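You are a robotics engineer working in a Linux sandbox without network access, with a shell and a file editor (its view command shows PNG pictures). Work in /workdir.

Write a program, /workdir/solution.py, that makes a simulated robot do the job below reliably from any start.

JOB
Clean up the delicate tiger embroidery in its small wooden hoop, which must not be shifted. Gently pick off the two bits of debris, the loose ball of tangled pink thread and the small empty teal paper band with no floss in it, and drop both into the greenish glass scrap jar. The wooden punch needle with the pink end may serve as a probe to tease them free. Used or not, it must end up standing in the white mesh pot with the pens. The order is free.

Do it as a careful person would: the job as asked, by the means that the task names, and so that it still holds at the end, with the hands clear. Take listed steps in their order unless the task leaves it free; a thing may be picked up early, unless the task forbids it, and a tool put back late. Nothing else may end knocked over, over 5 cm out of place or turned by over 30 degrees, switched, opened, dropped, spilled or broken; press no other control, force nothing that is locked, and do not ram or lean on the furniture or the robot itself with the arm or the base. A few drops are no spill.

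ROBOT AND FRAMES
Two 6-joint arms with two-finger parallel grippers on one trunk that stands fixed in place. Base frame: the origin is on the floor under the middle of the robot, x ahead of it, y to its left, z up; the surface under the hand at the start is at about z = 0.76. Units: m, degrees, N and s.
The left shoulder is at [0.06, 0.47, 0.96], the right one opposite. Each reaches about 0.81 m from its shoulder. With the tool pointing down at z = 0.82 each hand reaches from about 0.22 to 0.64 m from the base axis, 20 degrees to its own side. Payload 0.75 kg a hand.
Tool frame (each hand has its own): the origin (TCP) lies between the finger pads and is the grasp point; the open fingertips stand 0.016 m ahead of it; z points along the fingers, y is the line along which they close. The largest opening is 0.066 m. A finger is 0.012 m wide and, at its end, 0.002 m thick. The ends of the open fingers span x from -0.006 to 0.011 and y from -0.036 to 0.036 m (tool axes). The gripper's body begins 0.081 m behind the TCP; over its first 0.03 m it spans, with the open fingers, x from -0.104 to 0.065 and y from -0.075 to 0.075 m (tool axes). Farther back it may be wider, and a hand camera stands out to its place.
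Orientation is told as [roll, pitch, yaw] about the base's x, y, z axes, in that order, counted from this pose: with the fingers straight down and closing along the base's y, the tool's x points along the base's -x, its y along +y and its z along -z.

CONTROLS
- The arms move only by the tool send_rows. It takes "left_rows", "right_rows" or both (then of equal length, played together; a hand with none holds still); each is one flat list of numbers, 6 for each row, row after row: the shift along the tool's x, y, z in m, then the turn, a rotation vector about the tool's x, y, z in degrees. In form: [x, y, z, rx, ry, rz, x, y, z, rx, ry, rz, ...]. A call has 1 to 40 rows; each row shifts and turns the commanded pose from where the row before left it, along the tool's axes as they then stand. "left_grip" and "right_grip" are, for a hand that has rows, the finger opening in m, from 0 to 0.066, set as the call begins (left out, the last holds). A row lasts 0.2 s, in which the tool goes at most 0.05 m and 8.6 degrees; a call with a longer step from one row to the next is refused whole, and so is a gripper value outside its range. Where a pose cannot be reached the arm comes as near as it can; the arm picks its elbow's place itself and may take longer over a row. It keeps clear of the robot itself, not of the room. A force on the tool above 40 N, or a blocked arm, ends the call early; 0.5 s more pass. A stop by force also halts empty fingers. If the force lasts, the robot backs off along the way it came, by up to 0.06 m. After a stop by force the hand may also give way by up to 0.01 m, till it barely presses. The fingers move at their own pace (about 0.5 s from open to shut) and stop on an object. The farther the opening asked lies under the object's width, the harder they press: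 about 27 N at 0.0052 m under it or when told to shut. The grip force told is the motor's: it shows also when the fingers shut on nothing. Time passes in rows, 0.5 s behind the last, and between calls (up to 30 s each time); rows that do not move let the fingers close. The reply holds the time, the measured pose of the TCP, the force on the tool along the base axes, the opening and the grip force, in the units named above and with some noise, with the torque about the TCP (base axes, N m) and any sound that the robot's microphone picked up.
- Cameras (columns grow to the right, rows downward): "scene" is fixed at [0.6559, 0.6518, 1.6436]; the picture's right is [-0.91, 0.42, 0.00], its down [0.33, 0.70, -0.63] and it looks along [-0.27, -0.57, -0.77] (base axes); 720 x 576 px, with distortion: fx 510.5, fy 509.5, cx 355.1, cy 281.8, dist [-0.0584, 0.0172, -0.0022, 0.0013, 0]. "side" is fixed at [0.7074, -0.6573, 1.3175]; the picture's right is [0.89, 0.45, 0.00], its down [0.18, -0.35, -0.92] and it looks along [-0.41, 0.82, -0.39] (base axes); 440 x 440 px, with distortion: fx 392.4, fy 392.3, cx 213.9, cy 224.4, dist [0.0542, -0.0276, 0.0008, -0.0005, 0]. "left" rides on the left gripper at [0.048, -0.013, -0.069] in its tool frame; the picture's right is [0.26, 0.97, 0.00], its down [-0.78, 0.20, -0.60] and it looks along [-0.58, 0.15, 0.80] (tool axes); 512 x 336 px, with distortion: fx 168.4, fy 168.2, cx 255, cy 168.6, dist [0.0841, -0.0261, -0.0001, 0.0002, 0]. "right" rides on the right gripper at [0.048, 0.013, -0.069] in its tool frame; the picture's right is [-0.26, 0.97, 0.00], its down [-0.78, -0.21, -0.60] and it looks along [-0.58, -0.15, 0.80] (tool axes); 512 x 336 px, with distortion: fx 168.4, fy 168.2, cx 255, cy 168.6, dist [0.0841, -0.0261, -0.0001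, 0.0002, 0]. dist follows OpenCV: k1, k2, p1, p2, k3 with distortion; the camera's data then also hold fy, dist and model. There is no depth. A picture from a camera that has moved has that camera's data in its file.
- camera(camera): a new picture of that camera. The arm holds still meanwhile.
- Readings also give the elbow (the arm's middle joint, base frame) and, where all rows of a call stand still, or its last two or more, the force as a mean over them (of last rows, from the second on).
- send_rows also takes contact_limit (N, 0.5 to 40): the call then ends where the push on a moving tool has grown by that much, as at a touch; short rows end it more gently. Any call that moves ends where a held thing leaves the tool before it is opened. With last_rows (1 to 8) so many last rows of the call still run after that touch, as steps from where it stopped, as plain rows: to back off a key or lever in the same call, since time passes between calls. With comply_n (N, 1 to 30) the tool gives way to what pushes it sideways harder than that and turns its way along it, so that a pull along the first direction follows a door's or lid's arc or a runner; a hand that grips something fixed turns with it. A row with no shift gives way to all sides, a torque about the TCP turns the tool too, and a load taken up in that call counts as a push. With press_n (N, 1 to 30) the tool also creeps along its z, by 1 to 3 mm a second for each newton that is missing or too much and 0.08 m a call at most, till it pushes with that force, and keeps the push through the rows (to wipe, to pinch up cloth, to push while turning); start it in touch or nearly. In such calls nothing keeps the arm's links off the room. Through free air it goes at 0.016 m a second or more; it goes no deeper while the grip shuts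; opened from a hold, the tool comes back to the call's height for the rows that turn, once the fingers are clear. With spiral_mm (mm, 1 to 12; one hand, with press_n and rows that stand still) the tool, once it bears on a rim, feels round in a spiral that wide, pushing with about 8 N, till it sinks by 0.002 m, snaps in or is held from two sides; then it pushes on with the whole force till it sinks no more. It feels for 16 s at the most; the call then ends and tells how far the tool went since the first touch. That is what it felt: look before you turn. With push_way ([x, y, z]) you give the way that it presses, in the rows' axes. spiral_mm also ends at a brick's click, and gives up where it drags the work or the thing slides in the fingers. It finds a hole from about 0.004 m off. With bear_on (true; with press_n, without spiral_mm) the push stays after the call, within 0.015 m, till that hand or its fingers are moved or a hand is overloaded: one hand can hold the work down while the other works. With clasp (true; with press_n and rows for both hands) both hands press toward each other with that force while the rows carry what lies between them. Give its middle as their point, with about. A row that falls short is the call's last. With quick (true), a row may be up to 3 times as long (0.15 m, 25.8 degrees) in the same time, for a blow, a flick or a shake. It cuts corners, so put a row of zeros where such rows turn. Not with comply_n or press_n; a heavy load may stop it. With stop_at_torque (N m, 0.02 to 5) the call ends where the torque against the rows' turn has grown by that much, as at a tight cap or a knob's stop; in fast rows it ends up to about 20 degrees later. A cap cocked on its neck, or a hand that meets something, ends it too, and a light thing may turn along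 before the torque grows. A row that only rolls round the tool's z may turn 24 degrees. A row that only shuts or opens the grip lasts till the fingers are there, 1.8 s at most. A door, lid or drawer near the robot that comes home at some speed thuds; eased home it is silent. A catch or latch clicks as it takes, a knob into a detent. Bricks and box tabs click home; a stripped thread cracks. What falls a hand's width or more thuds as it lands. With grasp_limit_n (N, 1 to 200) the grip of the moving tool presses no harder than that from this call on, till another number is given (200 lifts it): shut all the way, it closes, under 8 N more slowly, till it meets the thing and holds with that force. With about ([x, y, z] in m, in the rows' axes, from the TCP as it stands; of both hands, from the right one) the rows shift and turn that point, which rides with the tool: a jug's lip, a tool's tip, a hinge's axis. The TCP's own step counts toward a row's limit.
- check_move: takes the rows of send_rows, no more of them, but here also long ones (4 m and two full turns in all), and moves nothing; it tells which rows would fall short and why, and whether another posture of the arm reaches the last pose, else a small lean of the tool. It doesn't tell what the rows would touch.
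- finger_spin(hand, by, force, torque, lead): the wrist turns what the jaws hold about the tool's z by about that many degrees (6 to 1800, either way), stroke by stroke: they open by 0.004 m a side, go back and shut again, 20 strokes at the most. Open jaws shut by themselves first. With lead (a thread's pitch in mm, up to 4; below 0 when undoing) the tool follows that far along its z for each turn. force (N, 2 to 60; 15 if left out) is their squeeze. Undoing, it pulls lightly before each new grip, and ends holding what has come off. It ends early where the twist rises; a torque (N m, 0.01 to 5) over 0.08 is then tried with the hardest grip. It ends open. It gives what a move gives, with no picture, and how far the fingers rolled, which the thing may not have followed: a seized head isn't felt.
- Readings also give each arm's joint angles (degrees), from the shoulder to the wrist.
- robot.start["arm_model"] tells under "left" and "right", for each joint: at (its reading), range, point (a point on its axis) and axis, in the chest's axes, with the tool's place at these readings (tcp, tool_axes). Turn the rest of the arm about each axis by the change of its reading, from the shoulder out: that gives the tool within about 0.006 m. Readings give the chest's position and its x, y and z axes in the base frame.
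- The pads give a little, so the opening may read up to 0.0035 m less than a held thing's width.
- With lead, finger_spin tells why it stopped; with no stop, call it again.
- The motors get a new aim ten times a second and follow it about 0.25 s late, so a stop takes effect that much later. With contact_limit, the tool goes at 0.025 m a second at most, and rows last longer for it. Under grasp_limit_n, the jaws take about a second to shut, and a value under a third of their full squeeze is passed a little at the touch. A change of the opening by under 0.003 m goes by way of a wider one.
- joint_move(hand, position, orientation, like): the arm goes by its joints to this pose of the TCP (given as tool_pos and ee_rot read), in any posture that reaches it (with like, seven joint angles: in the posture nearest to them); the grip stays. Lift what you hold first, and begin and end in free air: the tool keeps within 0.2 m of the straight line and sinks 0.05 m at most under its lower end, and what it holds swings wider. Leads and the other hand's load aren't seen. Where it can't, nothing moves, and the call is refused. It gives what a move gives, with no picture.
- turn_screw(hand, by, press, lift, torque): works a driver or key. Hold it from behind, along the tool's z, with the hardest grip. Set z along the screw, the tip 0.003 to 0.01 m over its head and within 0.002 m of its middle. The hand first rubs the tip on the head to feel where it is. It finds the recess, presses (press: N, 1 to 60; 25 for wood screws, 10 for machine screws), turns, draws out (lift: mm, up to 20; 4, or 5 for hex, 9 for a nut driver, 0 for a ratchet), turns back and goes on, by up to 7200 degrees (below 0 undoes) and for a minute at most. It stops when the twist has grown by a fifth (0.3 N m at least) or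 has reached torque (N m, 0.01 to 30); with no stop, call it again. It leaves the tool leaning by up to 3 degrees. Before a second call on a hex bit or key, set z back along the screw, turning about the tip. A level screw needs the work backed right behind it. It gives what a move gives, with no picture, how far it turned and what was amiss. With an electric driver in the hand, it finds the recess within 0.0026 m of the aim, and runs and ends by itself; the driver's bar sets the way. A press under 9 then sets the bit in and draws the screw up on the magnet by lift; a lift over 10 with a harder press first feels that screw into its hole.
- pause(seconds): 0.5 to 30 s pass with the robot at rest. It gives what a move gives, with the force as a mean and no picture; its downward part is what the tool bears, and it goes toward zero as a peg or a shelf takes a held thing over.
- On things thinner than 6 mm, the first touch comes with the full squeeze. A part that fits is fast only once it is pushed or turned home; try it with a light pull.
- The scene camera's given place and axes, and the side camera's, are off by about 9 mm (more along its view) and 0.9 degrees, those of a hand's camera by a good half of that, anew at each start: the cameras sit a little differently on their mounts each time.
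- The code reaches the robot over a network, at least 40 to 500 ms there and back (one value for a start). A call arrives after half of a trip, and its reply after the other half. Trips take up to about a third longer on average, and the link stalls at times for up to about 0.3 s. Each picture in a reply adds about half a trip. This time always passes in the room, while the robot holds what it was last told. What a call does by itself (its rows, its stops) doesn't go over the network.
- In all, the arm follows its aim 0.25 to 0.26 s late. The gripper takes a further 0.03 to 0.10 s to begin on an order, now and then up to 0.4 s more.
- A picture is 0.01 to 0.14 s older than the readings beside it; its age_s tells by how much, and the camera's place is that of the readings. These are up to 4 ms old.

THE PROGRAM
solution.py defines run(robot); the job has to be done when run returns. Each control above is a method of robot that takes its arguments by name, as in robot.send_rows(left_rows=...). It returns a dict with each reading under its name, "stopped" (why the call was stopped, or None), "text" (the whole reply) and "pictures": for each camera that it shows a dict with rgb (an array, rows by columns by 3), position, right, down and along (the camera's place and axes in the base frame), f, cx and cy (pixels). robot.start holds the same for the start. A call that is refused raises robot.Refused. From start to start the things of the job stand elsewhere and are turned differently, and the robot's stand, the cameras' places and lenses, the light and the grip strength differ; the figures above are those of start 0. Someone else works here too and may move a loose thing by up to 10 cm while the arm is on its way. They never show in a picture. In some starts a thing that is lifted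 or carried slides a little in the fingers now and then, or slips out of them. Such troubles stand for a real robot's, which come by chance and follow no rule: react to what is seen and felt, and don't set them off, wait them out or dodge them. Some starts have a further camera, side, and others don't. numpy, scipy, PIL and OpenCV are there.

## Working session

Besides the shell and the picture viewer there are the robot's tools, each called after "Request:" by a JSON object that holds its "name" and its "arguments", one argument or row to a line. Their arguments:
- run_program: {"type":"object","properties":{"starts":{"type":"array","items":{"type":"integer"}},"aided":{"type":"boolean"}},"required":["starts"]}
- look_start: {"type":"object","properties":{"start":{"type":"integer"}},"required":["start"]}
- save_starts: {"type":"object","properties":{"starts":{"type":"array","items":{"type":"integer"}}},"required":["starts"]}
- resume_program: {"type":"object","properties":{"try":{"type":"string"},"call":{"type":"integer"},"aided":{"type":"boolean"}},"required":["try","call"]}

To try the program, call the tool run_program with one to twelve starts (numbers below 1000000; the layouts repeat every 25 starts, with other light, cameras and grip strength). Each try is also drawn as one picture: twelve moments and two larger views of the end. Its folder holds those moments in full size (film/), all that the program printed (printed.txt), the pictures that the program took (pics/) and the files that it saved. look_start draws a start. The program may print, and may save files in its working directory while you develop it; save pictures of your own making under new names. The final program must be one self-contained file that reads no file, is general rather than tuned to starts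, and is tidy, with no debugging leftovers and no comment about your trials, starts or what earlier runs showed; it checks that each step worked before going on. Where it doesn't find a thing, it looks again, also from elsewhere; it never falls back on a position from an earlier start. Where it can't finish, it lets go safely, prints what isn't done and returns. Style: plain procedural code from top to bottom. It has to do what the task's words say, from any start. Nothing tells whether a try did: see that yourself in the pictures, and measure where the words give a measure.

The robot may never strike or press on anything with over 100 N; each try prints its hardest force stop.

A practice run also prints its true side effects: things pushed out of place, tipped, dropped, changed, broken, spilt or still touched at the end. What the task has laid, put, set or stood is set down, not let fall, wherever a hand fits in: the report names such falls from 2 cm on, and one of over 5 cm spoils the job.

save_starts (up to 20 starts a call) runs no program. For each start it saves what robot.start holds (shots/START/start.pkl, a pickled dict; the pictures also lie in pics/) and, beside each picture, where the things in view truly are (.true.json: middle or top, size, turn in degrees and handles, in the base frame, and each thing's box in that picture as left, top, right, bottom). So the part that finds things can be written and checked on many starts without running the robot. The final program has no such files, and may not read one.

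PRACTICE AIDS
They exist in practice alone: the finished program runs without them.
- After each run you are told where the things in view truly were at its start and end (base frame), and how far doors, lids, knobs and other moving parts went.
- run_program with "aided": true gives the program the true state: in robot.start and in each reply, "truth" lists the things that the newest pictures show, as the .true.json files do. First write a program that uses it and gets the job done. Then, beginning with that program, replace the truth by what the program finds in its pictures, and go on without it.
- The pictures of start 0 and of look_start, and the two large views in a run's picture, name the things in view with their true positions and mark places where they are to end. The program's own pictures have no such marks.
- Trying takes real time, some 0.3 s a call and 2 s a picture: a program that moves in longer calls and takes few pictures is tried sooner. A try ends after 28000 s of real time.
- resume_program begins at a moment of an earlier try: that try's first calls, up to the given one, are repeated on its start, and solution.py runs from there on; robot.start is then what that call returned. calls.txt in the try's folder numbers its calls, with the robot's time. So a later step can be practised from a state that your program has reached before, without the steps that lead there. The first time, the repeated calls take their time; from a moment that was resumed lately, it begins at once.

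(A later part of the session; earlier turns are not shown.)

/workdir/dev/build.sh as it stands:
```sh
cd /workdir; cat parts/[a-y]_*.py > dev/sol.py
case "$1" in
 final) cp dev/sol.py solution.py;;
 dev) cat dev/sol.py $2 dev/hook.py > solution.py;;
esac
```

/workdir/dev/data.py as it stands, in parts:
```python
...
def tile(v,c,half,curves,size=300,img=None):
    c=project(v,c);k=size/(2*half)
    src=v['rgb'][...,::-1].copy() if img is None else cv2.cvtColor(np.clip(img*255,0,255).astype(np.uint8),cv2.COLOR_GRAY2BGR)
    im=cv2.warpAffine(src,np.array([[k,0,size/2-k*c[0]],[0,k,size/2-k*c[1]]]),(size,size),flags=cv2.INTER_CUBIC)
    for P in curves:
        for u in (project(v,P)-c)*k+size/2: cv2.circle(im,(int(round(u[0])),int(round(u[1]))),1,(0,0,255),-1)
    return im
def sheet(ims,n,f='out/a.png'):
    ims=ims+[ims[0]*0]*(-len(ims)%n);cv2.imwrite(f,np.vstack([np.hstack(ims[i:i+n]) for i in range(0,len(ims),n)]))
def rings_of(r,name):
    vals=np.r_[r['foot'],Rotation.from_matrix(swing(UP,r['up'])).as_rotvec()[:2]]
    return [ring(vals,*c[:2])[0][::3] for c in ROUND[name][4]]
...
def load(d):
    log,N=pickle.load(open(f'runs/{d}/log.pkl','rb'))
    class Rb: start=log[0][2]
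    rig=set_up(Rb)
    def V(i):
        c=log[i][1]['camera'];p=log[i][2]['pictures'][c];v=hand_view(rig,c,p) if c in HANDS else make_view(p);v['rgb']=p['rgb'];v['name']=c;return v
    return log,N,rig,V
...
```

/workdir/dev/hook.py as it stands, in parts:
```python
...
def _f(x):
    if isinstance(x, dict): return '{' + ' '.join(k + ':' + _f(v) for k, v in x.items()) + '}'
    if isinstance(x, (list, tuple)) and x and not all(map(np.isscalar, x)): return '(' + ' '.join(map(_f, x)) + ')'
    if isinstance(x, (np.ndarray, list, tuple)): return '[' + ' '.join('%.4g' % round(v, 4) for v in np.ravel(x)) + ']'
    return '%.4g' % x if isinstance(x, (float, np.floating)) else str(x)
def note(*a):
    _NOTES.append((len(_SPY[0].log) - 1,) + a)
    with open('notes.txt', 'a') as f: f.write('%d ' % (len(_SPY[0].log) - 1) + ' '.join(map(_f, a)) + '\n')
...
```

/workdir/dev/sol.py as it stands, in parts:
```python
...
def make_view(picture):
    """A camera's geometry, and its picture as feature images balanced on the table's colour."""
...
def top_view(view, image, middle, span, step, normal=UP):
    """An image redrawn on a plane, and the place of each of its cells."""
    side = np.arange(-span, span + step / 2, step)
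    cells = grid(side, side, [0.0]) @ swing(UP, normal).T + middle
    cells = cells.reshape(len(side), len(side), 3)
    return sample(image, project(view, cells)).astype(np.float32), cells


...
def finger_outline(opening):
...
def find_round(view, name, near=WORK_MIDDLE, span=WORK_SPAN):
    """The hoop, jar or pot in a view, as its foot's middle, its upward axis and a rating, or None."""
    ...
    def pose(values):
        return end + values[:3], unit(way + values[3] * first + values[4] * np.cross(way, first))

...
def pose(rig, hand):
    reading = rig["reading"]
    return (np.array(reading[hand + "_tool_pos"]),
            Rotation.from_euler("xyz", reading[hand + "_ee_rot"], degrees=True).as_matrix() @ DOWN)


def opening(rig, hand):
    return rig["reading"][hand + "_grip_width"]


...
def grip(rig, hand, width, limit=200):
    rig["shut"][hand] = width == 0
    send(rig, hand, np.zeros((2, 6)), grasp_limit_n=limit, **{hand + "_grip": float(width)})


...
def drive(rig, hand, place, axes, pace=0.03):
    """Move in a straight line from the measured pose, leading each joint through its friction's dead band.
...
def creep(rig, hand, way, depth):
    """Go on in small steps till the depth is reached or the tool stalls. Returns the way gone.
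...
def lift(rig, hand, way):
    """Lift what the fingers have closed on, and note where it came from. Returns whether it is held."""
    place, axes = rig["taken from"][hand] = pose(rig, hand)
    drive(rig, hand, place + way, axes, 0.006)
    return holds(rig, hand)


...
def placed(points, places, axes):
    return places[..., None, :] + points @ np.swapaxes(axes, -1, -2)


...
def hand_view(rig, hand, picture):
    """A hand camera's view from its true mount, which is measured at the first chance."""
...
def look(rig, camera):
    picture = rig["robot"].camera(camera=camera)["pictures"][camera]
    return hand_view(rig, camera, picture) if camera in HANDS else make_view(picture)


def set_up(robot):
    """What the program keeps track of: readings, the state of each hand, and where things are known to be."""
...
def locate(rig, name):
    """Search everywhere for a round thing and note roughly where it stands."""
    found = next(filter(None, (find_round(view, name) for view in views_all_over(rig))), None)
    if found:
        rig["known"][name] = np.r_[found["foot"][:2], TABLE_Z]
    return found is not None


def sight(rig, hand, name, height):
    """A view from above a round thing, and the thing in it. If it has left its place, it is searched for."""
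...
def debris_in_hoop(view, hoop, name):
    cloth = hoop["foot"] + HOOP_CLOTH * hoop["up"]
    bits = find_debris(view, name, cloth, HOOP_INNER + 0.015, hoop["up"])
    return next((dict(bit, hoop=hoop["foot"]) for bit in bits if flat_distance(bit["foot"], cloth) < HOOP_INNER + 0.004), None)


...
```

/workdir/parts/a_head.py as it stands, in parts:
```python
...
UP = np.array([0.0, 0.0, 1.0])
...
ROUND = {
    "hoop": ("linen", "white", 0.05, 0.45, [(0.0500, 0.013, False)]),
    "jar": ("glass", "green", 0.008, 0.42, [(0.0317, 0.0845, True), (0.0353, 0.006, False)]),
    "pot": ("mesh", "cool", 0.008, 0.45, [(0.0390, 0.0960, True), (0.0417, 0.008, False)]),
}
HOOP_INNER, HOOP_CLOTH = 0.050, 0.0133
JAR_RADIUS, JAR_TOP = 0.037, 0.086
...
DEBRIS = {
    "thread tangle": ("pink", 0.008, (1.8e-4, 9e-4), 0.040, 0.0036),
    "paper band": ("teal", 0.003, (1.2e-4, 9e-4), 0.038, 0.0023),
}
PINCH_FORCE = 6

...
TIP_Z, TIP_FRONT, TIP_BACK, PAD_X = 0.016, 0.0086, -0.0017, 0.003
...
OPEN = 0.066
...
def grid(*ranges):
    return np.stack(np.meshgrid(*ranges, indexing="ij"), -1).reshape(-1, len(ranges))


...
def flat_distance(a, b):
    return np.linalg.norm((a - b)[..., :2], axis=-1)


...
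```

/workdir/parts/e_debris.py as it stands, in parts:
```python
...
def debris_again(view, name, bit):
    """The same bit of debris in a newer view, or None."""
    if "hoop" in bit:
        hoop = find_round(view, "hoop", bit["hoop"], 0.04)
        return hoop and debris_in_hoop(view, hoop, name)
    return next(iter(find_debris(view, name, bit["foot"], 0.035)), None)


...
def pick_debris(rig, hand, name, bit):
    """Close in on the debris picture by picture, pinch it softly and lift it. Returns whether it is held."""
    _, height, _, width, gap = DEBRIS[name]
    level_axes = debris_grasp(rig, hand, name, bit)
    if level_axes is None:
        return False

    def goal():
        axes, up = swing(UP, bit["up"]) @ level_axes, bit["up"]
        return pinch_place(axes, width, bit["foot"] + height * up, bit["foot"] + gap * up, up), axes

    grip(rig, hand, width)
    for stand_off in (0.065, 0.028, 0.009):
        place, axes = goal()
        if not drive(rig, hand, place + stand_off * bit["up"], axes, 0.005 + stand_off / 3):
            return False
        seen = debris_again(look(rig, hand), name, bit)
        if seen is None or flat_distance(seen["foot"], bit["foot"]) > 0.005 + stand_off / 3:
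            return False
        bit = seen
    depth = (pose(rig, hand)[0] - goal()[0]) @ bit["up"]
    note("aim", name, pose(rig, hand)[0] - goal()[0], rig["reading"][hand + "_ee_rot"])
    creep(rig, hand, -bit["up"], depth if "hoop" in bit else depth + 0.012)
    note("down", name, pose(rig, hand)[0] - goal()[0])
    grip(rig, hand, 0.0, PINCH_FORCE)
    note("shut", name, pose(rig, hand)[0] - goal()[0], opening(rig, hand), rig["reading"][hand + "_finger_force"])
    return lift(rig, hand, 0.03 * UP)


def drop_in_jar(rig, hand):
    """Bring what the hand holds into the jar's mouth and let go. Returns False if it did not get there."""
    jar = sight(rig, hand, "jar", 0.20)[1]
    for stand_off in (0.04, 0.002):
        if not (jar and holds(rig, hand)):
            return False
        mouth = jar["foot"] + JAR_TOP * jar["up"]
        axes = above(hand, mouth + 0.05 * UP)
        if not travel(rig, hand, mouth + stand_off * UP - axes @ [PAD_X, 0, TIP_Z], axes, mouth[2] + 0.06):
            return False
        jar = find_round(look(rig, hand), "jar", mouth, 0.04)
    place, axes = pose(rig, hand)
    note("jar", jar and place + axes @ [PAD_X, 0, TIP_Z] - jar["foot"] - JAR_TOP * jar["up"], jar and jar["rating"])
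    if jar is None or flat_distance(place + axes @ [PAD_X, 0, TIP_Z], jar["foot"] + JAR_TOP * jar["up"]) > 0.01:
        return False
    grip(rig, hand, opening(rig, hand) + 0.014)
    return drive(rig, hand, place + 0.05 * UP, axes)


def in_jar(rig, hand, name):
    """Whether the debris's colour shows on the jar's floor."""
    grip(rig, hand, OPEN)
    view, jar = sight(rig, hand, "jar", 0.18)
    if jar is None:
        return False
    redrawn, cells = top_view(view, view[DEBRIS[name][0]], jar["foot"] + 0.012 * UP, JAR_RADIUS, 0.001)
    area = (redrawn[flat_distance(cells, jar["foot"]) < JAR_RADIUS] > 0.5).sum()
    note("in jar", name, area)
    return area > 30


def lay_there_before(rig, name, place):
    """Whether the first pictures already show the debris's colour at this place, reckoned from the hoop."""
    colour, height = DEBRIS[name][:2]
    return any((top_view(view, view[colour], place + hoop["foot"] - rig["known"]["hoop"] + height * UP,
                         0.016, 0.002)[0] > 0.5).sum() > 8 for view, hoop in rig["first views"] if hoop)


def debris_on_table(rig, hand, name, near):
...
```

```bash
cd /workdir && cat > dev/main3.py <<'E'


def run(robot):
    rig = set_up(robot)
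    rig["lead"]["left"] = np.array([0.1, 0.15, 0.2, 0, -0.25, 0])
    def show(tag):
        r = robot.camera(camera="left")
        print(tag, r["left_tool_pos"], r["left_grip_width"], [(t["name"][:5], t["centre"], t.get("turn")) for t in r["truth"] if t["name"] in ("tiger embroidery hoop", "empty skein band")])
    show("eased")
    grip(rig, "left", 0.0, 6)
    show("shut")
    lift(rig, "left", 0.03 * UP)
    show("lifted")
E
sh dev/build.sh dev dev/main3.py; sed -n 70,82p runs/016_start17/calls.txt | cut -c1-150
```

```text
70 129.0 s camera
71 130.8 s send_rows
72 132.0 s send_rows
73 133.3 s send_rows
74 134.6 s send_rows
75 135.9 s send_rows
76 137.2 s send_rows
77 138.4 s send_rows
78 140.7 s send_rows
79 143.2 s send_rows
80 145.7 s send_rows
81 149.8 s send_rows
82 150.2 s camera
```

Request:
{"name": "resume_program", "arguments": {
  "try": "016_start17",
  "call": 77,
  "aided": true
}}

```text
start 17: the program crashed; ended at 139 s after 4 calls; force stops 0; side effects: hoop is still touched; picture: runs/017_start17/film.png
truly, at the start (base frame, m): thread tangle middle [0.654, 0.32, 0.781], turned 67.0 degrees; scrap jar middle [0.381, 0.154, 0.803], turned -118.0 degrees; empty skein band middle [0.646, 0.28, 0.775], turned -90.0 degrees; punch needle middle [0.414, -0.03, 0.769], turned -90.0 degrees; pen pot middle [0.35, -0.15, 0.809], turned -90.0 degrees; tiger embroidery hoop middle [0.664, 0.302, 0.767], turned -90.0 degrees; pen middle [0.343, -0.14, 0.823], turned 71.0 degrees; pen middle [0.35, -0.157, 0.823], turned -109.0 degrees; thread tangle middle [0.398, 0.155, 0.772], turned -118.0 degrees; thread tangle middle [0.373, 0.139, 0.772], turned -118.0 degrees; practice hoop middle [0.59, -0.098, 0.765], turned -70.0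 degrees; floss cone middle [0.565, -0.27, 0.824], turned -90.0 degrees; linen cloth middle [0.636, 0.334, 0.764]
truly, at the end (base frame, m): thread tangle middle [0.367, 0.168, 0.775], turned 94.0 degrees; scrap jar middle [0.381, 0.154, 0.803], turned -118.0 degrees; empty skein band middle [0.646, 0.28, 0.775], turned -90.0 degrees; punch needle middle [0.414, -0.03, 0.769], turned -90.0 degrees; pen pot middle [0.35, -0.15, 0.809], turned -90.0 degrees; tiger embroidery hoop middle [0.664, 0.301, 0.767], turned -90.0 degrees; parked thread middle [0.628, 0.253, 0.772]; parked thread middle [0.631, 0.25, 0.772]; parked thread middle [0.629, 0.25, 0.772]; parked thread middle [0.695, 0.281, 0.772]; parked thread middle [0.694, 0.267, 0.77]; parked thread middle [0.639, 0.337, 0.772]; linen cloth middle [0.636, 0.334, 0.764]; parked thread middle [0.604, 0.318, 0.771]; thread offcut middle [0.596, 0.251, 0.76]; thread offcut middle [0.593, 0.251, 0.761]
truly, parts that move: winder crank turns from 0 (shut) to 360 (open) degrees: 0 at the start, 0 to 0 on the way, 0 at the end; winder chuck turns from 0 (shut) to 360 (open) degrees: 0 at the start, 0 to 0 on the way, 0 at the end; hoop thumb screw turns from -360 (shut) to 360 (open) degrees: -0 at the start, -0 to -0 on the way, -0 at the end; practice hoop screw turns from -360 (shut) to 0 (open) degrees: 0 at the start, 0 to 0 on the way, 0 at the end
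Traceback (most recent call last):
  File "solution.py", line 1081, in run
    try: _run(s)
         ~~~~^^^
  File "solution.py", line 1054, in run
    show("eased")
    ~~~~^^^^^^^^^
  File "solution.py", line 1053, in show
    print(tag, r["left_tool_pos"], r["left_grip_width"], [(t["name"][:5], t["centre"], t.get("turn")) for t in r["truth"] if t["name"] in ("tiger embroidery hoop", "empty skein band")])
               ~^^^^^^^^^^^^^^^^^
KeyError: 'left_tool_pos'
```

```bash
cd /workdir && cat > dev/t13.py <<'E'
from data import *
log,N,rig,V=load('016_start17')
log2,_=pickle.load(open('runs/017_start17/log.pkl','rb'))
st=log2[0][2];print(st.keys(), log2[1][2].keys())
def gaps(v,p,w):
    axes=make_view(p)['axes']@rig['told mount']['left'][1].T;place=np.array(p['position'])-axes@rig['told mount']['left'][0]
    hoop=find_round(v,'hoop',np.array([.66,.3,.76]),.04);bit=debris_in_hoop(v,hoop,'paper band')
    tips=placed(grid([TIP_BACK,TIP_FRONT],[-w/2-.002,w/2+.002],[TIP_Z]),place,axes)
    print(place,hoop['foot'],hoop['up'],round(hoop['rating'],2),'gap',((tips-hoop['foot'])@hoop['up']-HOOP_CLOTH)*1e3,'rad',flat_distance(tips,hoop['foot'])*1e3,'bit',bit and (bit['foot']-place)@axes*1e3)
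    return tile(v,place,110,[*rings_of(hoop,'hoop'),tips,placed(finger_outline(w)[0],place,axes)],600)
ims=[]
for i in (63,66,68,70): im=gaps(V(i),log[i][2]['pictures']['left'],.0375)
ims.append(im)
for p in (st['pictures']['left'],log2[1][2]['pictures']['left']):
    v=hand_view(rig,'left',p);v['rgb']=p['rgb'];im=gaps(v,p,.0375)
ims.append(im);sheet(ims,2)
E
python3 dev/t13.py; grep -o '"name": "tiger[^}]*}' shots/17/pics/000_scene.true.json | head -2; python3 -c "
import json
for t in json.load(open('/workdir/shots/17/pics/000_scene.true.json'))['things']:
    if t['name'] in ('tiger embroidery hoop','empty skein band','thread tangle','linen cloth'): print(t)"
```

```text
dict_keys(['stopped', 'text', 'time', 'left_tool_pos', 'left_ee_rot', 'left_ft_force', 'left_moment', 'left_grip_width', 'left_finger_force', 'left_joint angles', 'left_elbow', 'right_tool_pos', 'right_ee_rot', 'right_ft_force', 'right_moment', 'right_grip_width', 'right_finger_force', 'right_joint angles', 'right_elbow', "left joints allow a turn about the tool's z of", 'chest position', 'chest axes', 'truth', 'pictures', 'arm_model']) dict_keys(['stopped', 'text', 'taken', 'truth', 'pictures'])
[0.6029 0.3228 0.9205] [0.6536 0.3096 0.7497] [ 0.0241 -0.0849  0.9961] 1.0 gap [141.6683 138.6449 138.0341 135.0106] rad [50.3984 50.1188 59.4278 59.1973] bit [  7.1559 -25.0984 164.8572]
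[0.6427 0.2799 0.8457] [0.6613 0.3077 0.7576] [ 0.0263 -0.0759  0.9968] 0.9 gap [60.8977 61.1739 58.358  58.6342] rad [45.8315 19.4551 50.7116 29.4519] bit [12.948  -1.5266 75.2444]
[0.6468 0.2807 0.8173] [0.6623 0.3057 0.7579] [ 0.0285 -0.0737  0.9969] 0.8 gap [32.1004 32.2015 29.5629 29.664 ] rad [42.7023 16.1004 47.202  26.0807] bit [ 9.4013 -0.2441 46.351 ]
[0.6497 0.2809 0.801 ] [0.6624 0.3045 0.7579] [ 0.0269 -0.078   0.9966] 0.73 gap [16.2707 15.8549 13.7711 13.3553] rad [41.1355 13.1562 45.1395 23.09  ] bit [ 8.3767  0.6038 30.0315]
[0.6512 0.2813 0.7887] [0.6629 0.3037 0.7578] [ 0.0265 -0.0736  0.9969] 0.63 gap [4.0794 3.5593 1.5058 0.9857] rad [40.0604 11.9538 43.8521 21.7864] bit [ 6.988   1.2524 17.6865]
[0.6509 0.2815 0.7884] [0.6629 0.3035 0.7579] [ 0.028  -0.0744  0.9968] 0.64 gap [3.6243 3.0903 1.0462 0.5121] rad [39.6032 12.1873 43.4591 21.9663] bit [ 6.9185  0.8924 17.2277]
"name": "tiger embroidery hoop", "centre": [0.664, 0.302, 0.767], "size": [0.108, 0.116, 0.013], "yaw": -90.0, "tilt": 0, "foot_top_z": [0.76, 0.773], "box": [497, 216, 568, 268]}
{'name': 'thread tangle', 'centre': [0.654, 0.32, 0.781], 'size': [0.026, 0.026, 0.017], 'yaw': 67.0, 'tilt': 170, 'foot_top_z': [0.77, 0.793], 'box': [521, 222, 536, 233]}
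{'name': 'empty skein band', 'centre': [0.646, 0.28, 0.775], 'size': [0.029, 0.02, 0.006], 'yaw': -90.0, 'tilt': 0, 'foot_top_z': [0.771, 0.778], 'box': [517, 240, 530, 256]}
{'name': 'tiger embroidery hoop', 'centre': [0.664, 0.302, 0.767], 'size': [0.108, 0.116, 0.013], 'yaw': -90.0, 'tilt': 0, 'foot_top_z': [0.76, 0.773], 'box': [497, 216, 568, 268]}
{'name': 'thread tangle', 'centre': [0.398, 0.155, 0.772], 'size': [0.026, 0.026, 0.017], 'yaw': -118.0, 'tilt': 0, 'foot_top_z': [0.764, 0.781], 'box': [353, 293, 369, 305]}
{'name': 'thread tangle', 'centre': [0.373, 0.139, 0.772], 'size': [0.026, 0.026, 0.017], 'yaw': -118.0, 'tilt': 0, 'foot_top_z': [0.764, 0.781], 'box': [336, 300, 351, 312]}
{'name': 'linen cloth', 'centre': [0.636, 0.334, 0.764], 'corners': [[0.731, 0.309, 0.76], [0.691, 0.433, 0.76], [0.559, 0.31, 0.764], [0.598, 0.239, 0.762]], 'top_z': 0.788, 'box': [467, 190, 574, 279]}
```

View /workdir/out/a.png

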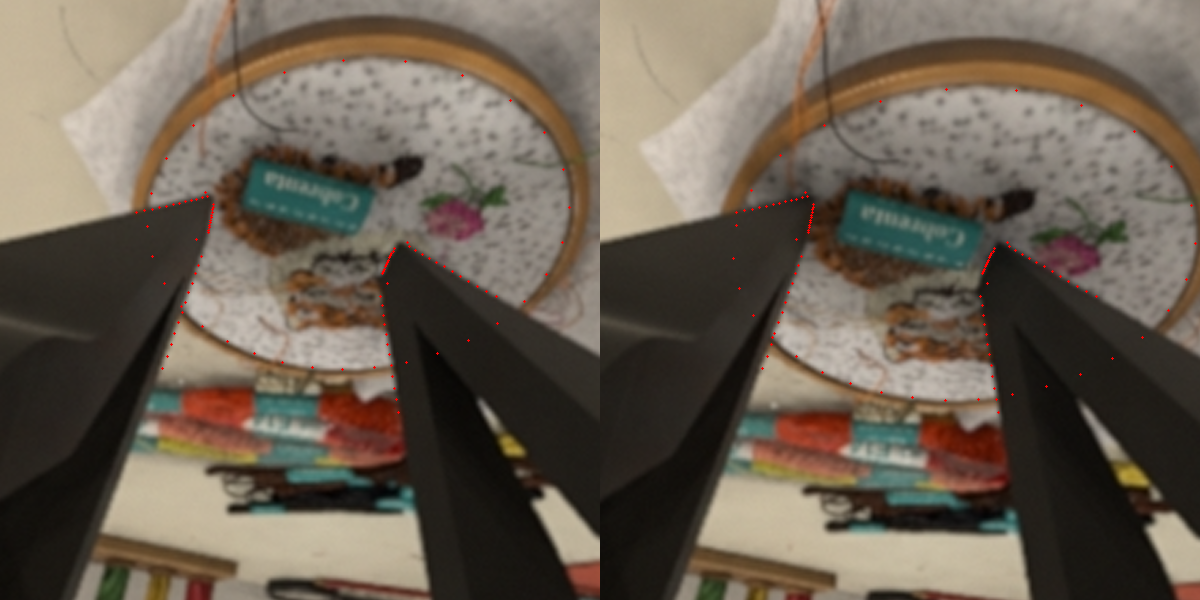

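```bash
cd /workdir && cat > dev/t14.py <<'E'
from data import *
for run in sys.argv[1:]:
    log,N=pickle.load(open(f'runs/{run}/log.pkl','rb'))
    for n in N:
        if n[1]=='aim':
            print(run,n[1:4])
            for i in range(n[0]-1,n[0]+14):
                nm,kw,r=log[i]
                if nm!='send_rows':continue
                rows=np.reshape(kw['left_rows'],(-1,6))
                print(' ',i,(rows.sum(0)[:3]*1e3).round(1),(np.array(r['left_tool_pos'])*1e3).round(1),r['left_joint angles'],r['left_ft_force'],r['left_grip_width'])
                if len(rows)>6 and i>n[0]:break
E
python3 dev/t14.py 016_start17 016_start1
```

```text
016_start17 ('aim', 'thread tangle', array([-0.001 ,  0.0006,  0.0092]))
  17 [ 2.7 -0.7 17.5] [654.  320.9 799.1] [15.6, 59.3, 0.0, 43.4, -5.1, 68.4, 6.8] [1.0, -0.6, 5.1] 0.0399
  19 [0.6 0.  2.9] [652.5 321.5 794.9] [15.6, 59.3, 0.0, 44.3, -5.1, 67.6, 6.9] [6.0, -3.0, 5.2] 0.0399
  20 [0.5 0.  2.4] [652.6 321.8 792.9] [15.6, 59.3, 0.0, 44.7, -5.1, 67.1, 6.9] [3.3, -1.7, 5.0] 0.0399
  21 [0.3 0.  1.4] [652.6 322.1 791.5] [15.6, 59.4, 0.0, 44.7, -5.1, 67.0, 6.9] [0.3, -0.2, 4.9] 0.0399
  22 [0.2 0.  0.8] [652.4 322.2 791. ] [15.5, 59.5, 0.0, 44.8, -5.1, 67.0, 6.9] [-0.7, -1.1, 5.2] 0.0399
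  23 [-3.   0.3 -6.5] [652.1 323.5 790.4] [15.4, 59.5, 0.0, 44.8, -4.9, 67.2, 6.6] [-0.3, -0.8, 1.5] 0.0399
  24 [0. 0. 0.] [652.  323.4 789.1] [15.4, 59.5, 0.0, 45.0, -4.8, 66.8, 6.7] [4.5, -1.7, 2.0] 0.0193
  25 [-12.3   2.3 -44.8] [651.6 324.  811.6] [15.4, 58.4, 0.0, 42.7, -4.8, 70.9, 6.6] [0.5, -0.2, -8.9] 0.0168
016_start17 ('aim', 'paper band', array([ 0.002 , -0.0004,  0.0115]))
  69 [ 1.2 -1.  16.8] [649.4 281.2 801.4] [21.4, 61.9, 0.0, 38.3, -12.0, 71.4, 38.9] [-9.3, 3.5, 4.9] 0.0374
  71 [0.7 0.  2.9] [651.3 281.2 800.2] [21.3, 62.0, 0.0, 38.4, -12.0, 70.7, 38.9] [4.5, -2.5, 4.9] 0.0374
  72 [0.7 0.  2.9] [651.3 281.1 797.7] [21.3, 62.3, 0.0, 38.5, -12.0, 70.4, 38.9] [-1.1, 0.1, 5.3] 0.0374
  73 [0.7 0.  2.9] [650.7 281.6 792.8] [21.3, 62.8, 0.0, 38.4, -12.0, 70.3, 38.9] [-17.1, 7.2, 4.8] 0.0374
  74 [0.4 0.  1.5] [651.9 281.2 792.8] [21.3, 62.7, 0.0, 38.6, -12.0, 69.8, 38.9] [4.2, -2.3, 6.2] 0.0374
  75 [0.4 0.  1.5] [651.9 281.2 791.1] [21.3, 62.9, 0.0, 38.6, -12.0, 69.7, 39.0] [0.6, -1.5, 4.7] 0.0374
  76 [0.2 0.  0.8] [651.9 281.3 790.6] [21.3, 62.9, 0.0, 38.6, -12.0, 69.6, 39.0] [2.8, -1.9, 4.8] 0.0374
  77 [-3.8 -0.8 -8.6] [650.7 282.  788.4] [21.3, 62.8, 0.0, 39.2, -12.1, 69.3, 39.1] [23.2, -9.3, 2.3] 0.0376
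  78 [0. 0. 0.] [651.1 283.2 788.6] [21.2, 62.6, 0.0, 39.5, -12.2, 69.0, 39.0] [27.2, -10.2, 2.1] 0.0257
  79 [-11.6   1.9 -40.6] [647.6 284.9 810. ] [21.2, 61.2, 0.0, 38.0, -12.0, 73.1, 38.2] [7.1, -2.4, -7.9] 0.0257
016_start1 ('aim', 'thread tangle', array([0.0008, 0.0033, 0.0098]))
  17 [ 5.3 -1.5 18.4] [653.7 370.5 802.4] [10.7, 54.6, 0.0, 52.1, -4.1, 63.0, 2.1] [5.6, -1.1, 5.3] 0.04
  19 [ 0.5 -0.   3. ] [653.8 370.7 799. ] [10.7, 54.9, 0.0, 52.4, -4.1, 62.5, 2.2] [5.2, -1.7, 4.1] 0.04
  20 [ 0.5 -0.   3. ] [652.9 371.  792.1] [10.7, 55.3, 0.0, 52.9, -4.1, 61.6, 2.2] [8.6, -2.6, 3.4] 0.04
  21 [-3.1  0.4 -6.4] [652.7 371.3 791.3] [10.7, 55.3, 0.0, 53.1, -4.1, 61.5, 2.2] [-2.7, -0.2, -0.2] 0.04
  22 [0. 0. 0.] [652.2 371.1 790.6] [10.7, 55.3, 0.0, 53.2, -4.1, 61.5, 2.2] [-12.1, 2.1, 0.0] 0.0201
  23 [-13.3   3.4 -44.3] [650.8 371.7 814.4] [10.7, 53.6, 0.0, 51.6, -4.0, 65.5, 1.9] [-0.6, -0.2, -8.5] 0.0174
016_start1 ('aim', 'paper band', array([0.0004, 0.0004, 0.009 ]))
  46 [ 5.5 -1.3 18.9] [646.2 326.9 801.3] [17.1, 54.9, 0.0, 52.4, -11.7, 62.5, 41.2] [2.6, -0.9, 5.0] 0.038
  48 [0.6 0.  2.9] [646.4 326.5 798.4] [17.1, 55.1, 0.0, 52.5, -11.7, 62.1, 41.2] [6.6, -2.2, 4.6] 0.038
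  49 [0.6 0.  2.9] [646.  326.5 795.9] [17.1, 55.3, 0.0, 52.8, -11.7, 61.8, 41.2] [5.4, -2.3, 5.5] 0.038
  50 [0.4 0.  1.7] [644.5 327.4 791.5] [17.1, 55.7, 0.0, 52.8, -11.8, 61.8, 41.2] [-15.2, 5.1, 2.8] 0.038
  51 [-3.2 -0.8 -6.3] [643.5 327.6 791.4] [17.1, 55.7, 0.0, 52.8, -11.8, 62.2, 41.2] [-23.6, 7.9, 0.5] 0.038
  52 [0. 0. 0.] [643.8 327.4 791.5] [17.2, 55.7, 0.0, 52.7, -11.8, 62.2, 41.3] [-5.6, 2.2, 1.0] 0.0259
  53 [-14.8  -1.6 -43.7] [642.2 327.2 813.3] [17.2, 54.1, 0.0, 51.5, -11.2, 65.6, 40.3] [-2.1, 1.0, -9.0] 0.0259
```

```bash
cd /workdir && python3 - <<'E'
import re
p='parts/e_debris.py';s=open(p).read()
a=s.index('    grip(rig, hand, width)\n    for stand_off');b=s.index('def drop_in_jar')
s=s[:a]+'''    grip(rig, hand, width)
    stand_offs = [0.065, 0.028, 0.009]
    for _ in range(12):
        (place, axes), up = goal(), bit["up"]
        error = pose(rig, hand)[0] - place
        too_high, astray = error @ up, np.linalg.norm(np.cross(error, up))
        note("aim", name, error, too_high, astray)
        if stand_offs or too_high < -PINCH_MARGIN or astray > 0.004:
            stand_off = stand_offs.pop(0) if stand_offs else 0.007
            if not drive(rig, hand, place + stand_off * up, axes, 0.005 + stand_off / 3):
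                return False
        elif too_high > PINCH_MARGIN:
            creep(rig, hand, -up, max(too_high - 0.001, 0.0012))
        else:
            grip(rig, hand, 0.0, PINCH_FORCE)
            note("shut", name, gap + too_high, pose(rig, hand)[0] - place, opening(rig, hand), rig["reading"][hand + "_finger_force"])
            return lift(rig, hand, 0.03 * UP)
        seen = debris_again(look(rig, hand), name, bit)
        if seen is None or flat_distance(seen["foot"], bit["foot"]) > 0.005 + stand_off / 3:
            note("lost", seen)
            return False
        bit = seen
    return False


'''+s[b:]
a=s.index('def in_jar');b=s.index('def lay_there_before')
s=s[:a]+'''def in_jar(rig, hand, name):
    """Whether the debris's colour shows on the jar's floor. A second look is taken from right above it."""
    grip(rig, hand, OPEN)
    view, jar = sight(rig, hand, "jar", 0.18)
    for again in (False, True):
        if again and jar:
            place, axes = pose(rig, hand)
            aside = np.cross(jar["up"], np.cross(jar["foot"] - view["place"], jar["up"]))
            view = look(rig, hand) if drive(rig, hand, place + 0.8 * aside, axes) else None
            jar = view and find_round(view, "jar", jar["foot"], 0.04)
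        if jar:
            redrawn, cells = top_view(view, view[DEBRIS[name][0]], jar["foot"] + 0.012 * UP, JAR_RADIUS, 0.001)
            note("in jar", name, (redrawn[flat_distance(cells, jar["foot"]) < JAR_RADIUS] > 0.5).sum(), jar["rating"], view["place"] - jar["foot"])
            if (redrawn[flat_distance(cells, jar["foot"]) < JAR_RADIUS] > 0.5).sum() > IN_JAR:
                return True
    return False


'''+s[b:]
open(p,'w').write(s)
p='parts/a_head.py';s=open(p).read()
s=s.replace('0.040, 0.0036)','0.040, 0.0050)').replace('0.038, 0.0023)','0.038, 0.0037)').replace('PINCH_FORCE = 6','PINCH_FORCE, PINCH_MARGIN = 6, 0.0012\nIN_JAR = 25')
open(p,'w').write(s)
E
cat > dev/main4.py <<'E'


def run(robot):
    rig = set_up(robot)
    for name in ROUND:
        locate(rig, name)
    name, hand = "paper band", "left"
    for gap in (0.0072, 0.006, 0.005, 0.004, 0.003):
        DEBRIS[name] = DEBRIS[name][:4] + (gap,)
        grip(rig, hand, 0.038)
        view, hoop = sight(rig, hand, "hoop", 0.16)
        ok = pick_debris(rig, hand, name, debris_in_hoop(view, hoop, name))
        print(gap, ok, _f([n[1:] for n in _NOTES if n[1] == "shut"][-1:]))
        if ok:
            break
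    print(drop_in_jar(rig, hand), opening(rig, hand))
    globals()["IN_JAR"] = 1000
    in_jar(rig, hand, name)
    print(_f([n[1:] for n in _NOTES if n[1] == "in jar"]))
E
sh dev/build.sh dev dev/main4.py
```

```text
(no output)
```

Request:
{"name": "run_program", "arguments": {
  "starts": [17,2,4,5],
  "aided": true
}}

```text
start 17: the program ran to its end; ended at 103 s after 57 calls; force stops 0; side effects: none; picture: runs/018_start17/film.png
truly, at the start (base frame, m): thread tangle middle [0.654, 0.32, 0.781], turned 67.0 degrees; scrap jar middle [0.381, 0.154, 0.803], turned -118.0 degrees; empty skein band middle [0.646, 0.28, 0.775], turned -90.0 degrees; punch needle middle [0.414, -0.03, 0.769], turned -90.0 degrees; pen pot middle [0.35, -0.15, 0.809], turned -90.0 degrees; tiger embroidery hoop middle [0.664, 0.302, 0.767], turned -90.0 degrees; pen middle [0.343, -0.14, 0.823], turned 71.0 degrees; pen middle [0.35, -0.157, 0.823], turned -109.0 degrees; thread tangle middle [0.398, 0.155, 0.772], turned -118.0 degrees; thread tangle middle [0.373, 0.139, 0.772], turned -118.0 degrees; practice hoop middle [0.59, -0.098, 0.765], turned -70.0 degrees; floss cone middle [0.565, -0.27, 0.824], turned -90.0 degrees; linen cloth middle [0.636, 0.334, 0.764]
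truly, at the end (base frame, m): thread tangle middle [0.654, 0.32, 0.781], turned 67.0 degrees; scrap jar middle [0.381, 0.154, 0.803], turned -118.0 degrees; empty skein band middle [0.368, 0.169, 0.767], turned -119.0 degrees; punch needle middle [0.414, -0.03, 0.769], turned -90.0 degrees; pen pot middle [0.35, -0.15, 0.809], turned -90.0 degrees; tiger embroidery hoop middle [0.664, 0.302, 0.767], turned -90.0 degrees; thread tangle middle [0.398, 0.155, 0.772], turned -118.0 degrees; thread tangle middle [0.373, 0.139, 0.772], turned -118.0 degrees; winder crank middle [0.534, -0.48, 0.823], turned to 0.0 degrees (shut 0.0, open 360.0); pen middle [0.343, -0.14, 0.823], turned 71.0 degrees; pen middle [0.35, -0.157, 0.823], turned -109.0 degrees; practice hoop middle [0.59, -0.098, 0.765], turned -70.0 degrees; linen cloth middle [0.636, 0.334, 0.764]; winder chuck middle [0.565, -0.38, 0.806], turned to 0.0 degrees (shut 0.0, open 360.0); practice hoop screw middle [0.667, -0.077, 0.765], turned to 0.0 degrees (shut -360.0, open 0.0); floss cone middle [0.565, -0.27, 0.824], turned -90.0 degrees
truly, parts that move: winder crank turns from 0 (shut) to 360 (open) degrees: 0 at the start, 0 to 0 on the way, 0 at the end; winder chuck turns from 0 (shut) to 360 (open) degrees: 0 at the start, 0 to 0 on the way, 0 at the end; hoop thumb screw turns from -360 (shut) to 360 (open) degrees: -0 at the start, -0 to -0 on the way, -0 at the end; practice hoop screw turns from -360 (shut) to 0 (open) degrees: 0 at the start, 0 to 0 on the way, 0 at the end
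0.0072 False ((shut paper band 0.007409 [-0.0016 0.0028 0] 0 19.7))
0.006 True ((shut paper band 0.006146 [-0.0029 0.0023 -0.0028] 0.0259 6.8))
True 0.0398
((in jar paper band 52 0.8055 [-0.0441 0.0208 0.2507]) (in jar paper band 326 0.6968 [-0.0111 -0.014 0.2477]))

start 2: the program ran to its end; ended at 178 s after 130 calls; force stops 0; side effects: none; picture: runs/018_start2/film.png
truly, at the start (base frame, m): thread tangle middle [0.654, 0.37, 0.781], turned 67.0 degrees; scrap jar middle [0.427, 0.143, 0.803], turned -27.0 degrees; empty skein band middle [0.646, 0.33, 0.775], turned -90.0 degrees; punch needle middle [0.414, 0.02, 0.769], turned -90.0 degrees; pen pot middle [0.35, -0.1, 0.809], turned -90.0 degrees; tiger embroidery hoop middle [0.664, 0.352, 0.767], turned -90.0 degrees; pen middle [0.343, -0.09, 0.823], turned 71.0 degrees; pen middle [0.35, -0.107, 0.823], turned -109.0 degrees; thread tangle middle [0.426, 0.16, 0.772], turned -27.0 degrees; thread tangle middle [0.442, 0.135, 0.772], turned -27.0 degrees; floss cone middle [0.565, -0.22, 0.824], turned -90.0 degrees; practice hoop middle [0.59, -0.048, 0.765], turned -70.0 degrees; linen cloth middle [0.636, 0.384, 0.764]; parked thread middle [0.645, 0.399, 0.773]
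truly, at the end (base frame, m): thread tangle middle [0.654, 0.37, 0.781], turned 67.0 degrees; scrap jar middle [0.427, 0.143, 0.803], turned -27.0 degrees; empty skein band middle [0.412, 0.134, 0.767], turned 66.0 degrees; punch needle middle [0.414, 0.02, 0.769], turned -90.0 degrees; pen pot middle [0.35, -0.1, 0.809], turned -90.0 degrees; tiger embroidery hoop middle [0.664, 0.352, 0.767], turned -90.0 degrees; thread tangle middle [0.442, 0.135, 0.772], turned -27.0 degrees; thread tangle middle [0.426, 0.16, 0.772], turned -28.0 degrees; pen middle [0.343, -0.09, 0.823], turned 71.0 degrees; practice hoop middle [0.59, -0.048, 0.765], turned -70.0 degrees; pen middle [0.35, -0.107, 0.823], turned -109.0 degrees; winder crank middle [0.534, -0.43, 0.823], turned to 0.0 degrees (shut 0.0, open 360.0); practice hoop screw middle [0.667, -0.027, 0.765], turned to 0.0 degrees (shut -360.0, open 0.0); parked thread middle [0.694, 0.317, 0.77]; parked thread middle [0.695, 0.331, 0.772]; linen cloth middle [0.636, 0.384, 0.764]
truly, parts that move: winder chuck turns from 0 (shut) to 360 (open) degrees: 0 at the start, 0 to 0 on the way, 0 at the end; hoop thumb screw turns from -360 (shut) to 360 (open) degrees: -0 at the start, -0 to -0 on the way, 0 at the end; practice hoop screw turns from -360 (shut) to 0 (open) degrees: 0 at the start, 0 to 0 on the way, 0 at the end; winder crank turns from 0 (shut) to 360 (open) degrees: 0 at the start, 0 to 0 on the way, 0 at the end
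0.0072 False ((shut paper band 0.00819 [0.0006 0.0002 0.001] 0.0001 6))
0.006 False ((shut paper band 0.007188 [-0.0005 -0.0001 -0.0003] 0 18.7))
0.005 False ((shut paper band 0.007188 [-0.0005 -0.0001 -0.0003] 0 18.7))
0.004 False ((shut paper band 0.007188 [-0.0005 -0.0001 -0.0003] 0 18.7))
0.003 True ((shut paper band 0.004135 [0.0024 -0.0002 0.0012] 0.0258 7.1))
True 0.0397
((in jar paper band 314 0.7888 [-0.0367 0.0215 0.2418]) (in jar paper band 317 0.8589 [-0.0181 0.0085 0.2475]))

start 4: the program ran to its end; ended at 84 s after 56 calls; force stops 0; side effects: none; picture: runs/018_start4/film.png
truly, at the start (base frame, m): thread tangle middle [0.654, 0.37, 0.781], turned 67.0 degrees; scrap jar middle [0.434, 0.245, 0.803], turned 135.0 degrees; empty skein band middle [0.646, 0.329, 0.775], turned -90.0 degrees; punch needle middle [0.414, 0.02, 0.769], turned -90.0 degrees; pen pot middle [0.35, -0.1, 0.809], turned -90.0 degrees; tiger embroidery hoop middle [0.664, 0.351, 0.767], turned -90.0 degrees; pen middle [0.343, -0.09, 0.823], turned 71.0 degrees; pen middle [0.35, -0.107, 0.823], turned -109.0 degrees; thread tangle middle [0.43, 0.228, 0.772], turned 135.0 degrees; thread tangle middle [0.422, 0.257, 0.772], turned 135.0 degrees; practice hoop middle [0.59, -0.048, 0.765], turned -70.0 degrees; floss cone middle [0.565, -0.22, 0.824], turned -90.0 degrees
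truly, at the end (base frame, m): thread tangle middle [0.654, 0.37, 0.781], turned 67.0 degrees; scrap jar middle [0.434, 0.245, 0.803], turned 135.0 degrees; empty skein band middle [0.438, 0.248, 0.774], turned -148.0 degrees; punch needle middle [0.414, 0.02, 0.769], turned -90.0 degrees; pen pot middle [0.35, -0.1, 0.809], turned -90.0 degrees; tiger embroidery hoop middle [0.664, 0.351, 0.767], turned -90.0 degrees; thread tangle middle [0.43, 0.228, 0.772], turned 135.0 degrees; thread tangle middle [0.422, 0.257, 0.772], turned 135.0 degrees; linen cloth middle [0.636, 0.384, 0.764]; parked thread middle [0.642, 0.395, 0.773]; parked thread middle [0.645, 0.398, 0.773]; winder crank middle [0.534, -0.43, 0.823], turned to 0.0 degrees (shut 0.0, open 360.0); hoop thumb screw middle [0.721, 0.375, 0.769], turned to 0.0 degrees (shut -360.0, open 360.0); practice hoop middle [0.59, -0.048, 0.765], turned -70.0 degrees; thread offcut middle [0.775, 0.263, 0.761]; flame floss skein middle [0.756, 0.359, 0.768], turned -90.0 degrees
truly, parts that move: winder crank turns from 0 (shut) to 360 (open) degrees: 0 at the start, 0 to 0 on the way, 0 at the end; winder chuck turns from 0 (shut) to 360 (open) degrees: 0 at the start, 0 to 0 on the way, 0 at the end; hoop thumb screw turns from -360 (shut) to 360 (open) degrees: -0 at the start, -0 to -0 on the way, 0 at the end
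0.0072 False ((shut paper band 0.006455 [-0.0018 0.0026 -0.0014] 0 14.4))
0.006 True ((shut paper band 0.006165 [0.0006 0.0019 -0.0017] 0.0258 6.6))
True 0.0396
((in jar paper band 267 0.9198 [-0.0456 0.015 0.2475]) (in jar paper band 291 0.7777 [-0.009 -0.0006 0.2486]))

start 5: the program ran to its end; ended at 99 s after 63 calls; force stops 0; side effects: none; picture: runs/018_start5/film.png
truly, at the start (base frame, m): thread tangle middle [0.654, 0.37, 0.781], turned 67.0 degrees; scrap jar middle [0.376, 0.181, 0.803], turned -179.0 degrees; empty skein band middle [0.646, 0.329, 0.775], turned -90.0 degrees; punch needle middle [0.414, 0.02, 0.769], turned -90.0 degrees; pen pot middle [0.35, -0.1, 0.809], turned -90.0 degrees; tiger embroidery hoop middle [0.664, 0.351, 0.767], turned -90.0 degrees; pen middle [0.343, -0.09, 0.823], turned 71.0 degrees; pen middle [0.35, -0.107, 0.823], turned -109.0 degrees; thread tangle middle [0.385, 0.166, 0.772], turned -179.0 degrees; thread tangle middle [0.359, 0.181, 0.772], turned -179.0 degrees; practice hoop middle [0.59, -0.048, 0.765], turned -70.0 degrees; floss cone middle [0.565, -0.22, 0.824], turned -90.0 degrees
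truly, at the end (base frame, m): thread tangle middle [0.654, 0.37, 0.781], turned 67.0 degrees; scrap jar middle [0.376, 0.181, 0.803], turned -179.0 degrees; empty skein band middle [0.38, 0.185, 0.774], turned -151.0 degrees; punch needle middle [0.414, 0.02, 0.769], turned -90.0 degrees; pen pot middle [0.35, -0.1, 0.809], turned -90.0 degrees; tiger embroidery hoop middle [0.664, 0.351, 0.767], turned -90.0 degrees; thread tangle middle [0.385, 0.166, 0.772], turned -179.0 degrees; thread tangle middle [0.359, 0.181, 0.772], turned -179.0 degrees; pen middle [0.343, -0.09, 0.823], turned 71.0 degrees; pen middle [0.35, -0.107, 0.823], turned -109.0 degrees; winder crank middle [0.534, -0.43, 0.823], turned to 0.0 degrees (shut 0.0, open 360.0); practice hoop middle [0.59, -0.048, 0.765], turned -70.0 degrees; linen cloth middle [0.636, 0.384, 0.764]; practice hoop screw middle [0.667, -0.027, 0.765], turned to 0.0 degrees (shut -360.0, open 0.0); winder chuck middle [0.565, -0.33, 0.806], turned to 0.0 degrees (shut 0.0, open 360.0); thread offcut middle [0.764, 0.258, 0.762]
truly, parts that move: winder crank turns from 0 (shut) to 360 (open) degrees: 0 at the start, 0 to 0 on the way, 0 at the end; winder chuck turns from 0 (shut) to 360 (open) degrees: 0 at the start, 0 to 0 on the way, 0 at the end; hoop thumb screw turns from -360 (shut) to 360 (open) degrees: -0 at the start, -0 to -0 on the way, -0 at the end; practice hoop screw turns from -360 (shut) to 0 (open) degrees: 0 at the start, 0 to 0 on the way, 0 at the end
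0.0072 False ((shut paper band 0.00694 [-0.0013 -0.0005 -0.0003] 0.0001 0))
0.006 True ((shut paper band 0.006588 [-0.0005 0.0002 -0.0018] 0.0258 5.5))
True 0.0401
((in jar paper band 311 0.8956 [-0.0439 0.0236 0.2544]) (in jar paper band 319 0.7758 [-0.0132 0.0015 0.2545]))
```

```bash
cd /workdir && for s in 17 2 4 5; do echo == $s; cut -c1-150 runs/018_start$s/notes.txt | sed 's/paper band//' | head -60; done
```

```text
== 17
10 aim  [-0.0284 0.0449 0.1316] 0.1266 0.06407
12 aim  [-0.0066 -0.0034 0.0584] 0.05825 0.008165
14 aim  [-0.0004 -0.0014 0.028] 0.02797 0.001346
16 aim  [-0.001 0.0007 0.0045] 0.004452 0.001519
21 aim  [-0.0014 0.0024 0.0004] 0.0002088 0.002816
22 shut  0.007409 [-0.0016 0.0028 0] 0 19.7
29 aim  [-0.0325 0.0373 0.1417] 0.1372 0.0608
31 aim  [-0.0075 -0.0005 0.0557] 0.0554 0.009722
33 aim  [0.0002 -0.0031 0.0262] 0.02632 0.001275
35 aim  [-0.0018 0.0008 0.0045] 0.004347 0.002278
41 aim  [-0.0016 0.0019 0.0003] 0.0001456 0.002525
42 shut  0.006146 [-0.0029 0.0023 -0.0028] 0.0259 6.8
50 jar [-0.0023 0.0035 -0.0003] 0.6213
55 in jar  52 0.8055 [-0.0441 0.0208 0.2507]
57 in jar  326 0.6968 [-0.0111 -0.014 0.2477]
== 2
10 aim  [-0.0307 0.0373 0.1197] 0.1209 0.04524
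12 aim  [-0.001 0.0041 0.0649] 0.06481 0.004998
14 aim  [0.001 -0.0008 0.0281] 0.02799 0.003068
16 aim  [0.0012 -0.0014 0.0104] 0.01033 0.002361
21 aim  [0.0009 -0.0005 0.0025] 0.002411 0.001162
26 aim  [0.0013 -0.0006 0.0019] 0.001832 0.00151
29 aim  [0.0014 -0.0005 0.0013] 0.001208 0.001602
34 aim  [0.0012 -0.0005 0.0011] 0.0009898 0.001387
35 shut  0.00819 [0.0006 0.0002 0.001] 0.0001 6
42 aim  [-0.0332 0.0333 0.1259] 0.1273 0.04296
44 aim  [-0.0021 0.0033 0.064] 0.06404 0.003636
46 aim  [0.0037 0.0002 0.0305] 0.0302 0.005832
48 aim  [-0.0001 0.0017 0.008] 0.008043 0.001681
52 aim  [-0.0001 -0.0002 0.0012] 0.001188 0.0001702
53 shut  0.007188 [-0.0005 -0.0001 -0.0003] 0 18.7
60 aim  [-0.0364 0.0342 0.1262] 0.1277 0.04579
62 aim  [0.0003 0.0037 0.0648] 0.06461 0.005714
64 aim  [0.0028 -0.0014 0.0285] 0.02827 0.004987
66 aim  [0.0009 0.0011 0.009] 0.008885 0.001766
71 lost None
77 aim  [-0.0336 0.0351 0.1273] 0.1287 0.04481
79 aim  [-0.0014 0.0035 0.0652] 0.06513 0.004251
81 aim  [0.0012 -0.0003 0.0282] 0.02804 0.003148
83 aim  [0.001 -0.0013 0.0101] 0.009972 0.00219
88 lost None
94 aim  [-0.0346 0.0353 0.1279] 0.1294 0.04531
96 aim  [-0.0021 0.0028 0.065] 0.06502 0.003256
98 aim  [0.0018 0.0002 0.0285] 0.02837 0.003671
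100 aim  [0.0012 0.0002 0.0094] 0.009257 0.001812
104 aim  [0.0002 -0.0003 0.0015] 0.001464 0.0003994
108 aim  [0.0007 -0.0001 0.0014] 0.001309 0.0007782
114 aim  [0.0017 0.0002 0.0012] 0.001135 0.001798
115 shut  0.004135 [0.0024 -0.0002 0.0012] 0.0258 7.1
123 jar [0.0022 -0.0016 0.0006] 0.5026
128 in jar  314 0.7888 [-0.0367 0.0215 0.2418]
130 in jar  317 0.8589 [-0.0181 0.0085 0.2475]
== 4
10 aim  [-0.0293 0.0257 0.126] 0.1252 0.04156
12 aim  [0.0005 -0 0.0649] 0.06485 0.0009799
14 aim  [0.0012 -0.0013 0.0272] 0.02726 0.001462
16 aim  [-0.0008 0.0005 0.0074] 0.007404 0.00101
21 aim  [-0.0005 0.0023 -0.0007] -0.0007452 0.002299
22 shut  0.006455 [-0.0018 0.0026 -0.0014] 0 14.4
29 aim  [-0.0285 0.0322 0.1327] 0.1317 0.04603
31 aim  [0.0009 -0.0011 0.0628] 0.06276 0.0009267
33 aim  [0 -0 0.026] 0.02599 0.0003561
35 aim  [0.0012 0.0011 0.0109] 0.01085 0.001835
40 aim  [0.0006 0.0015 0.0002] 0.0001654 0.001568
41 shut  0.006165 [0.0006 0.0019 -0.0017] 0.0258 6.6
49 jar [0.0014 0.0014 0.0013] 0.611
54 in jar  267 0.9198 [-0.0456 0.015 0.2475]
56 in jar  291 0.7777 [-0.009 -0.0006 0.2486]
== 5
10 aim  [-0.0307 0.0338 0.1219] 0.121 0.04808
12 aim  [0.0012 0.0034 0.0628] 0.06257 0.006039
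14 aim  [0.0009 0.0005 0.0261] 0.02602 0.002123
16 aim  [-0.0002 -0.0006 0.011] 0.01102 0.0003294
21 aim  [-0.0001 -0.0001 -0.0003] -0.0002604 0.0001408
22 shut  0.00694 [-0.0013 -0.0005 -0.0003] 0.0001 0
29 aim  [-0.0274 0.0344 0.134] 0.1333 0.0461
31 aim  [0.0003 0.0017 0.0619] 0.06182 0.004198
33 aim  [0.0007 0.0004 0.0266] 0.02659 0.00185
35 aim  [0.0006 0.0002 0.0106] 0.01052 0.001029
41 aim  [0.0009 0.0008 0.0021] 0.002026 0.001297
44 aim  [0.0006 0.0006 0.0015] 0.001426 0.0008827
47 aim  [0.0003 0.0007 0.0006] 0.0005885 0.0008203
48 shut  0.006588 [-0.0005 0.0002 -0.0018] 0.0258 5.5
56 jar [0.0009 0.0017 0.0025] 0.6218
61 in jar  311 0.8956 [-0.0439 0.0236 0.2544]
63 in jar  319 0.7758 [-0.0132 0.0015 0.2545]
```

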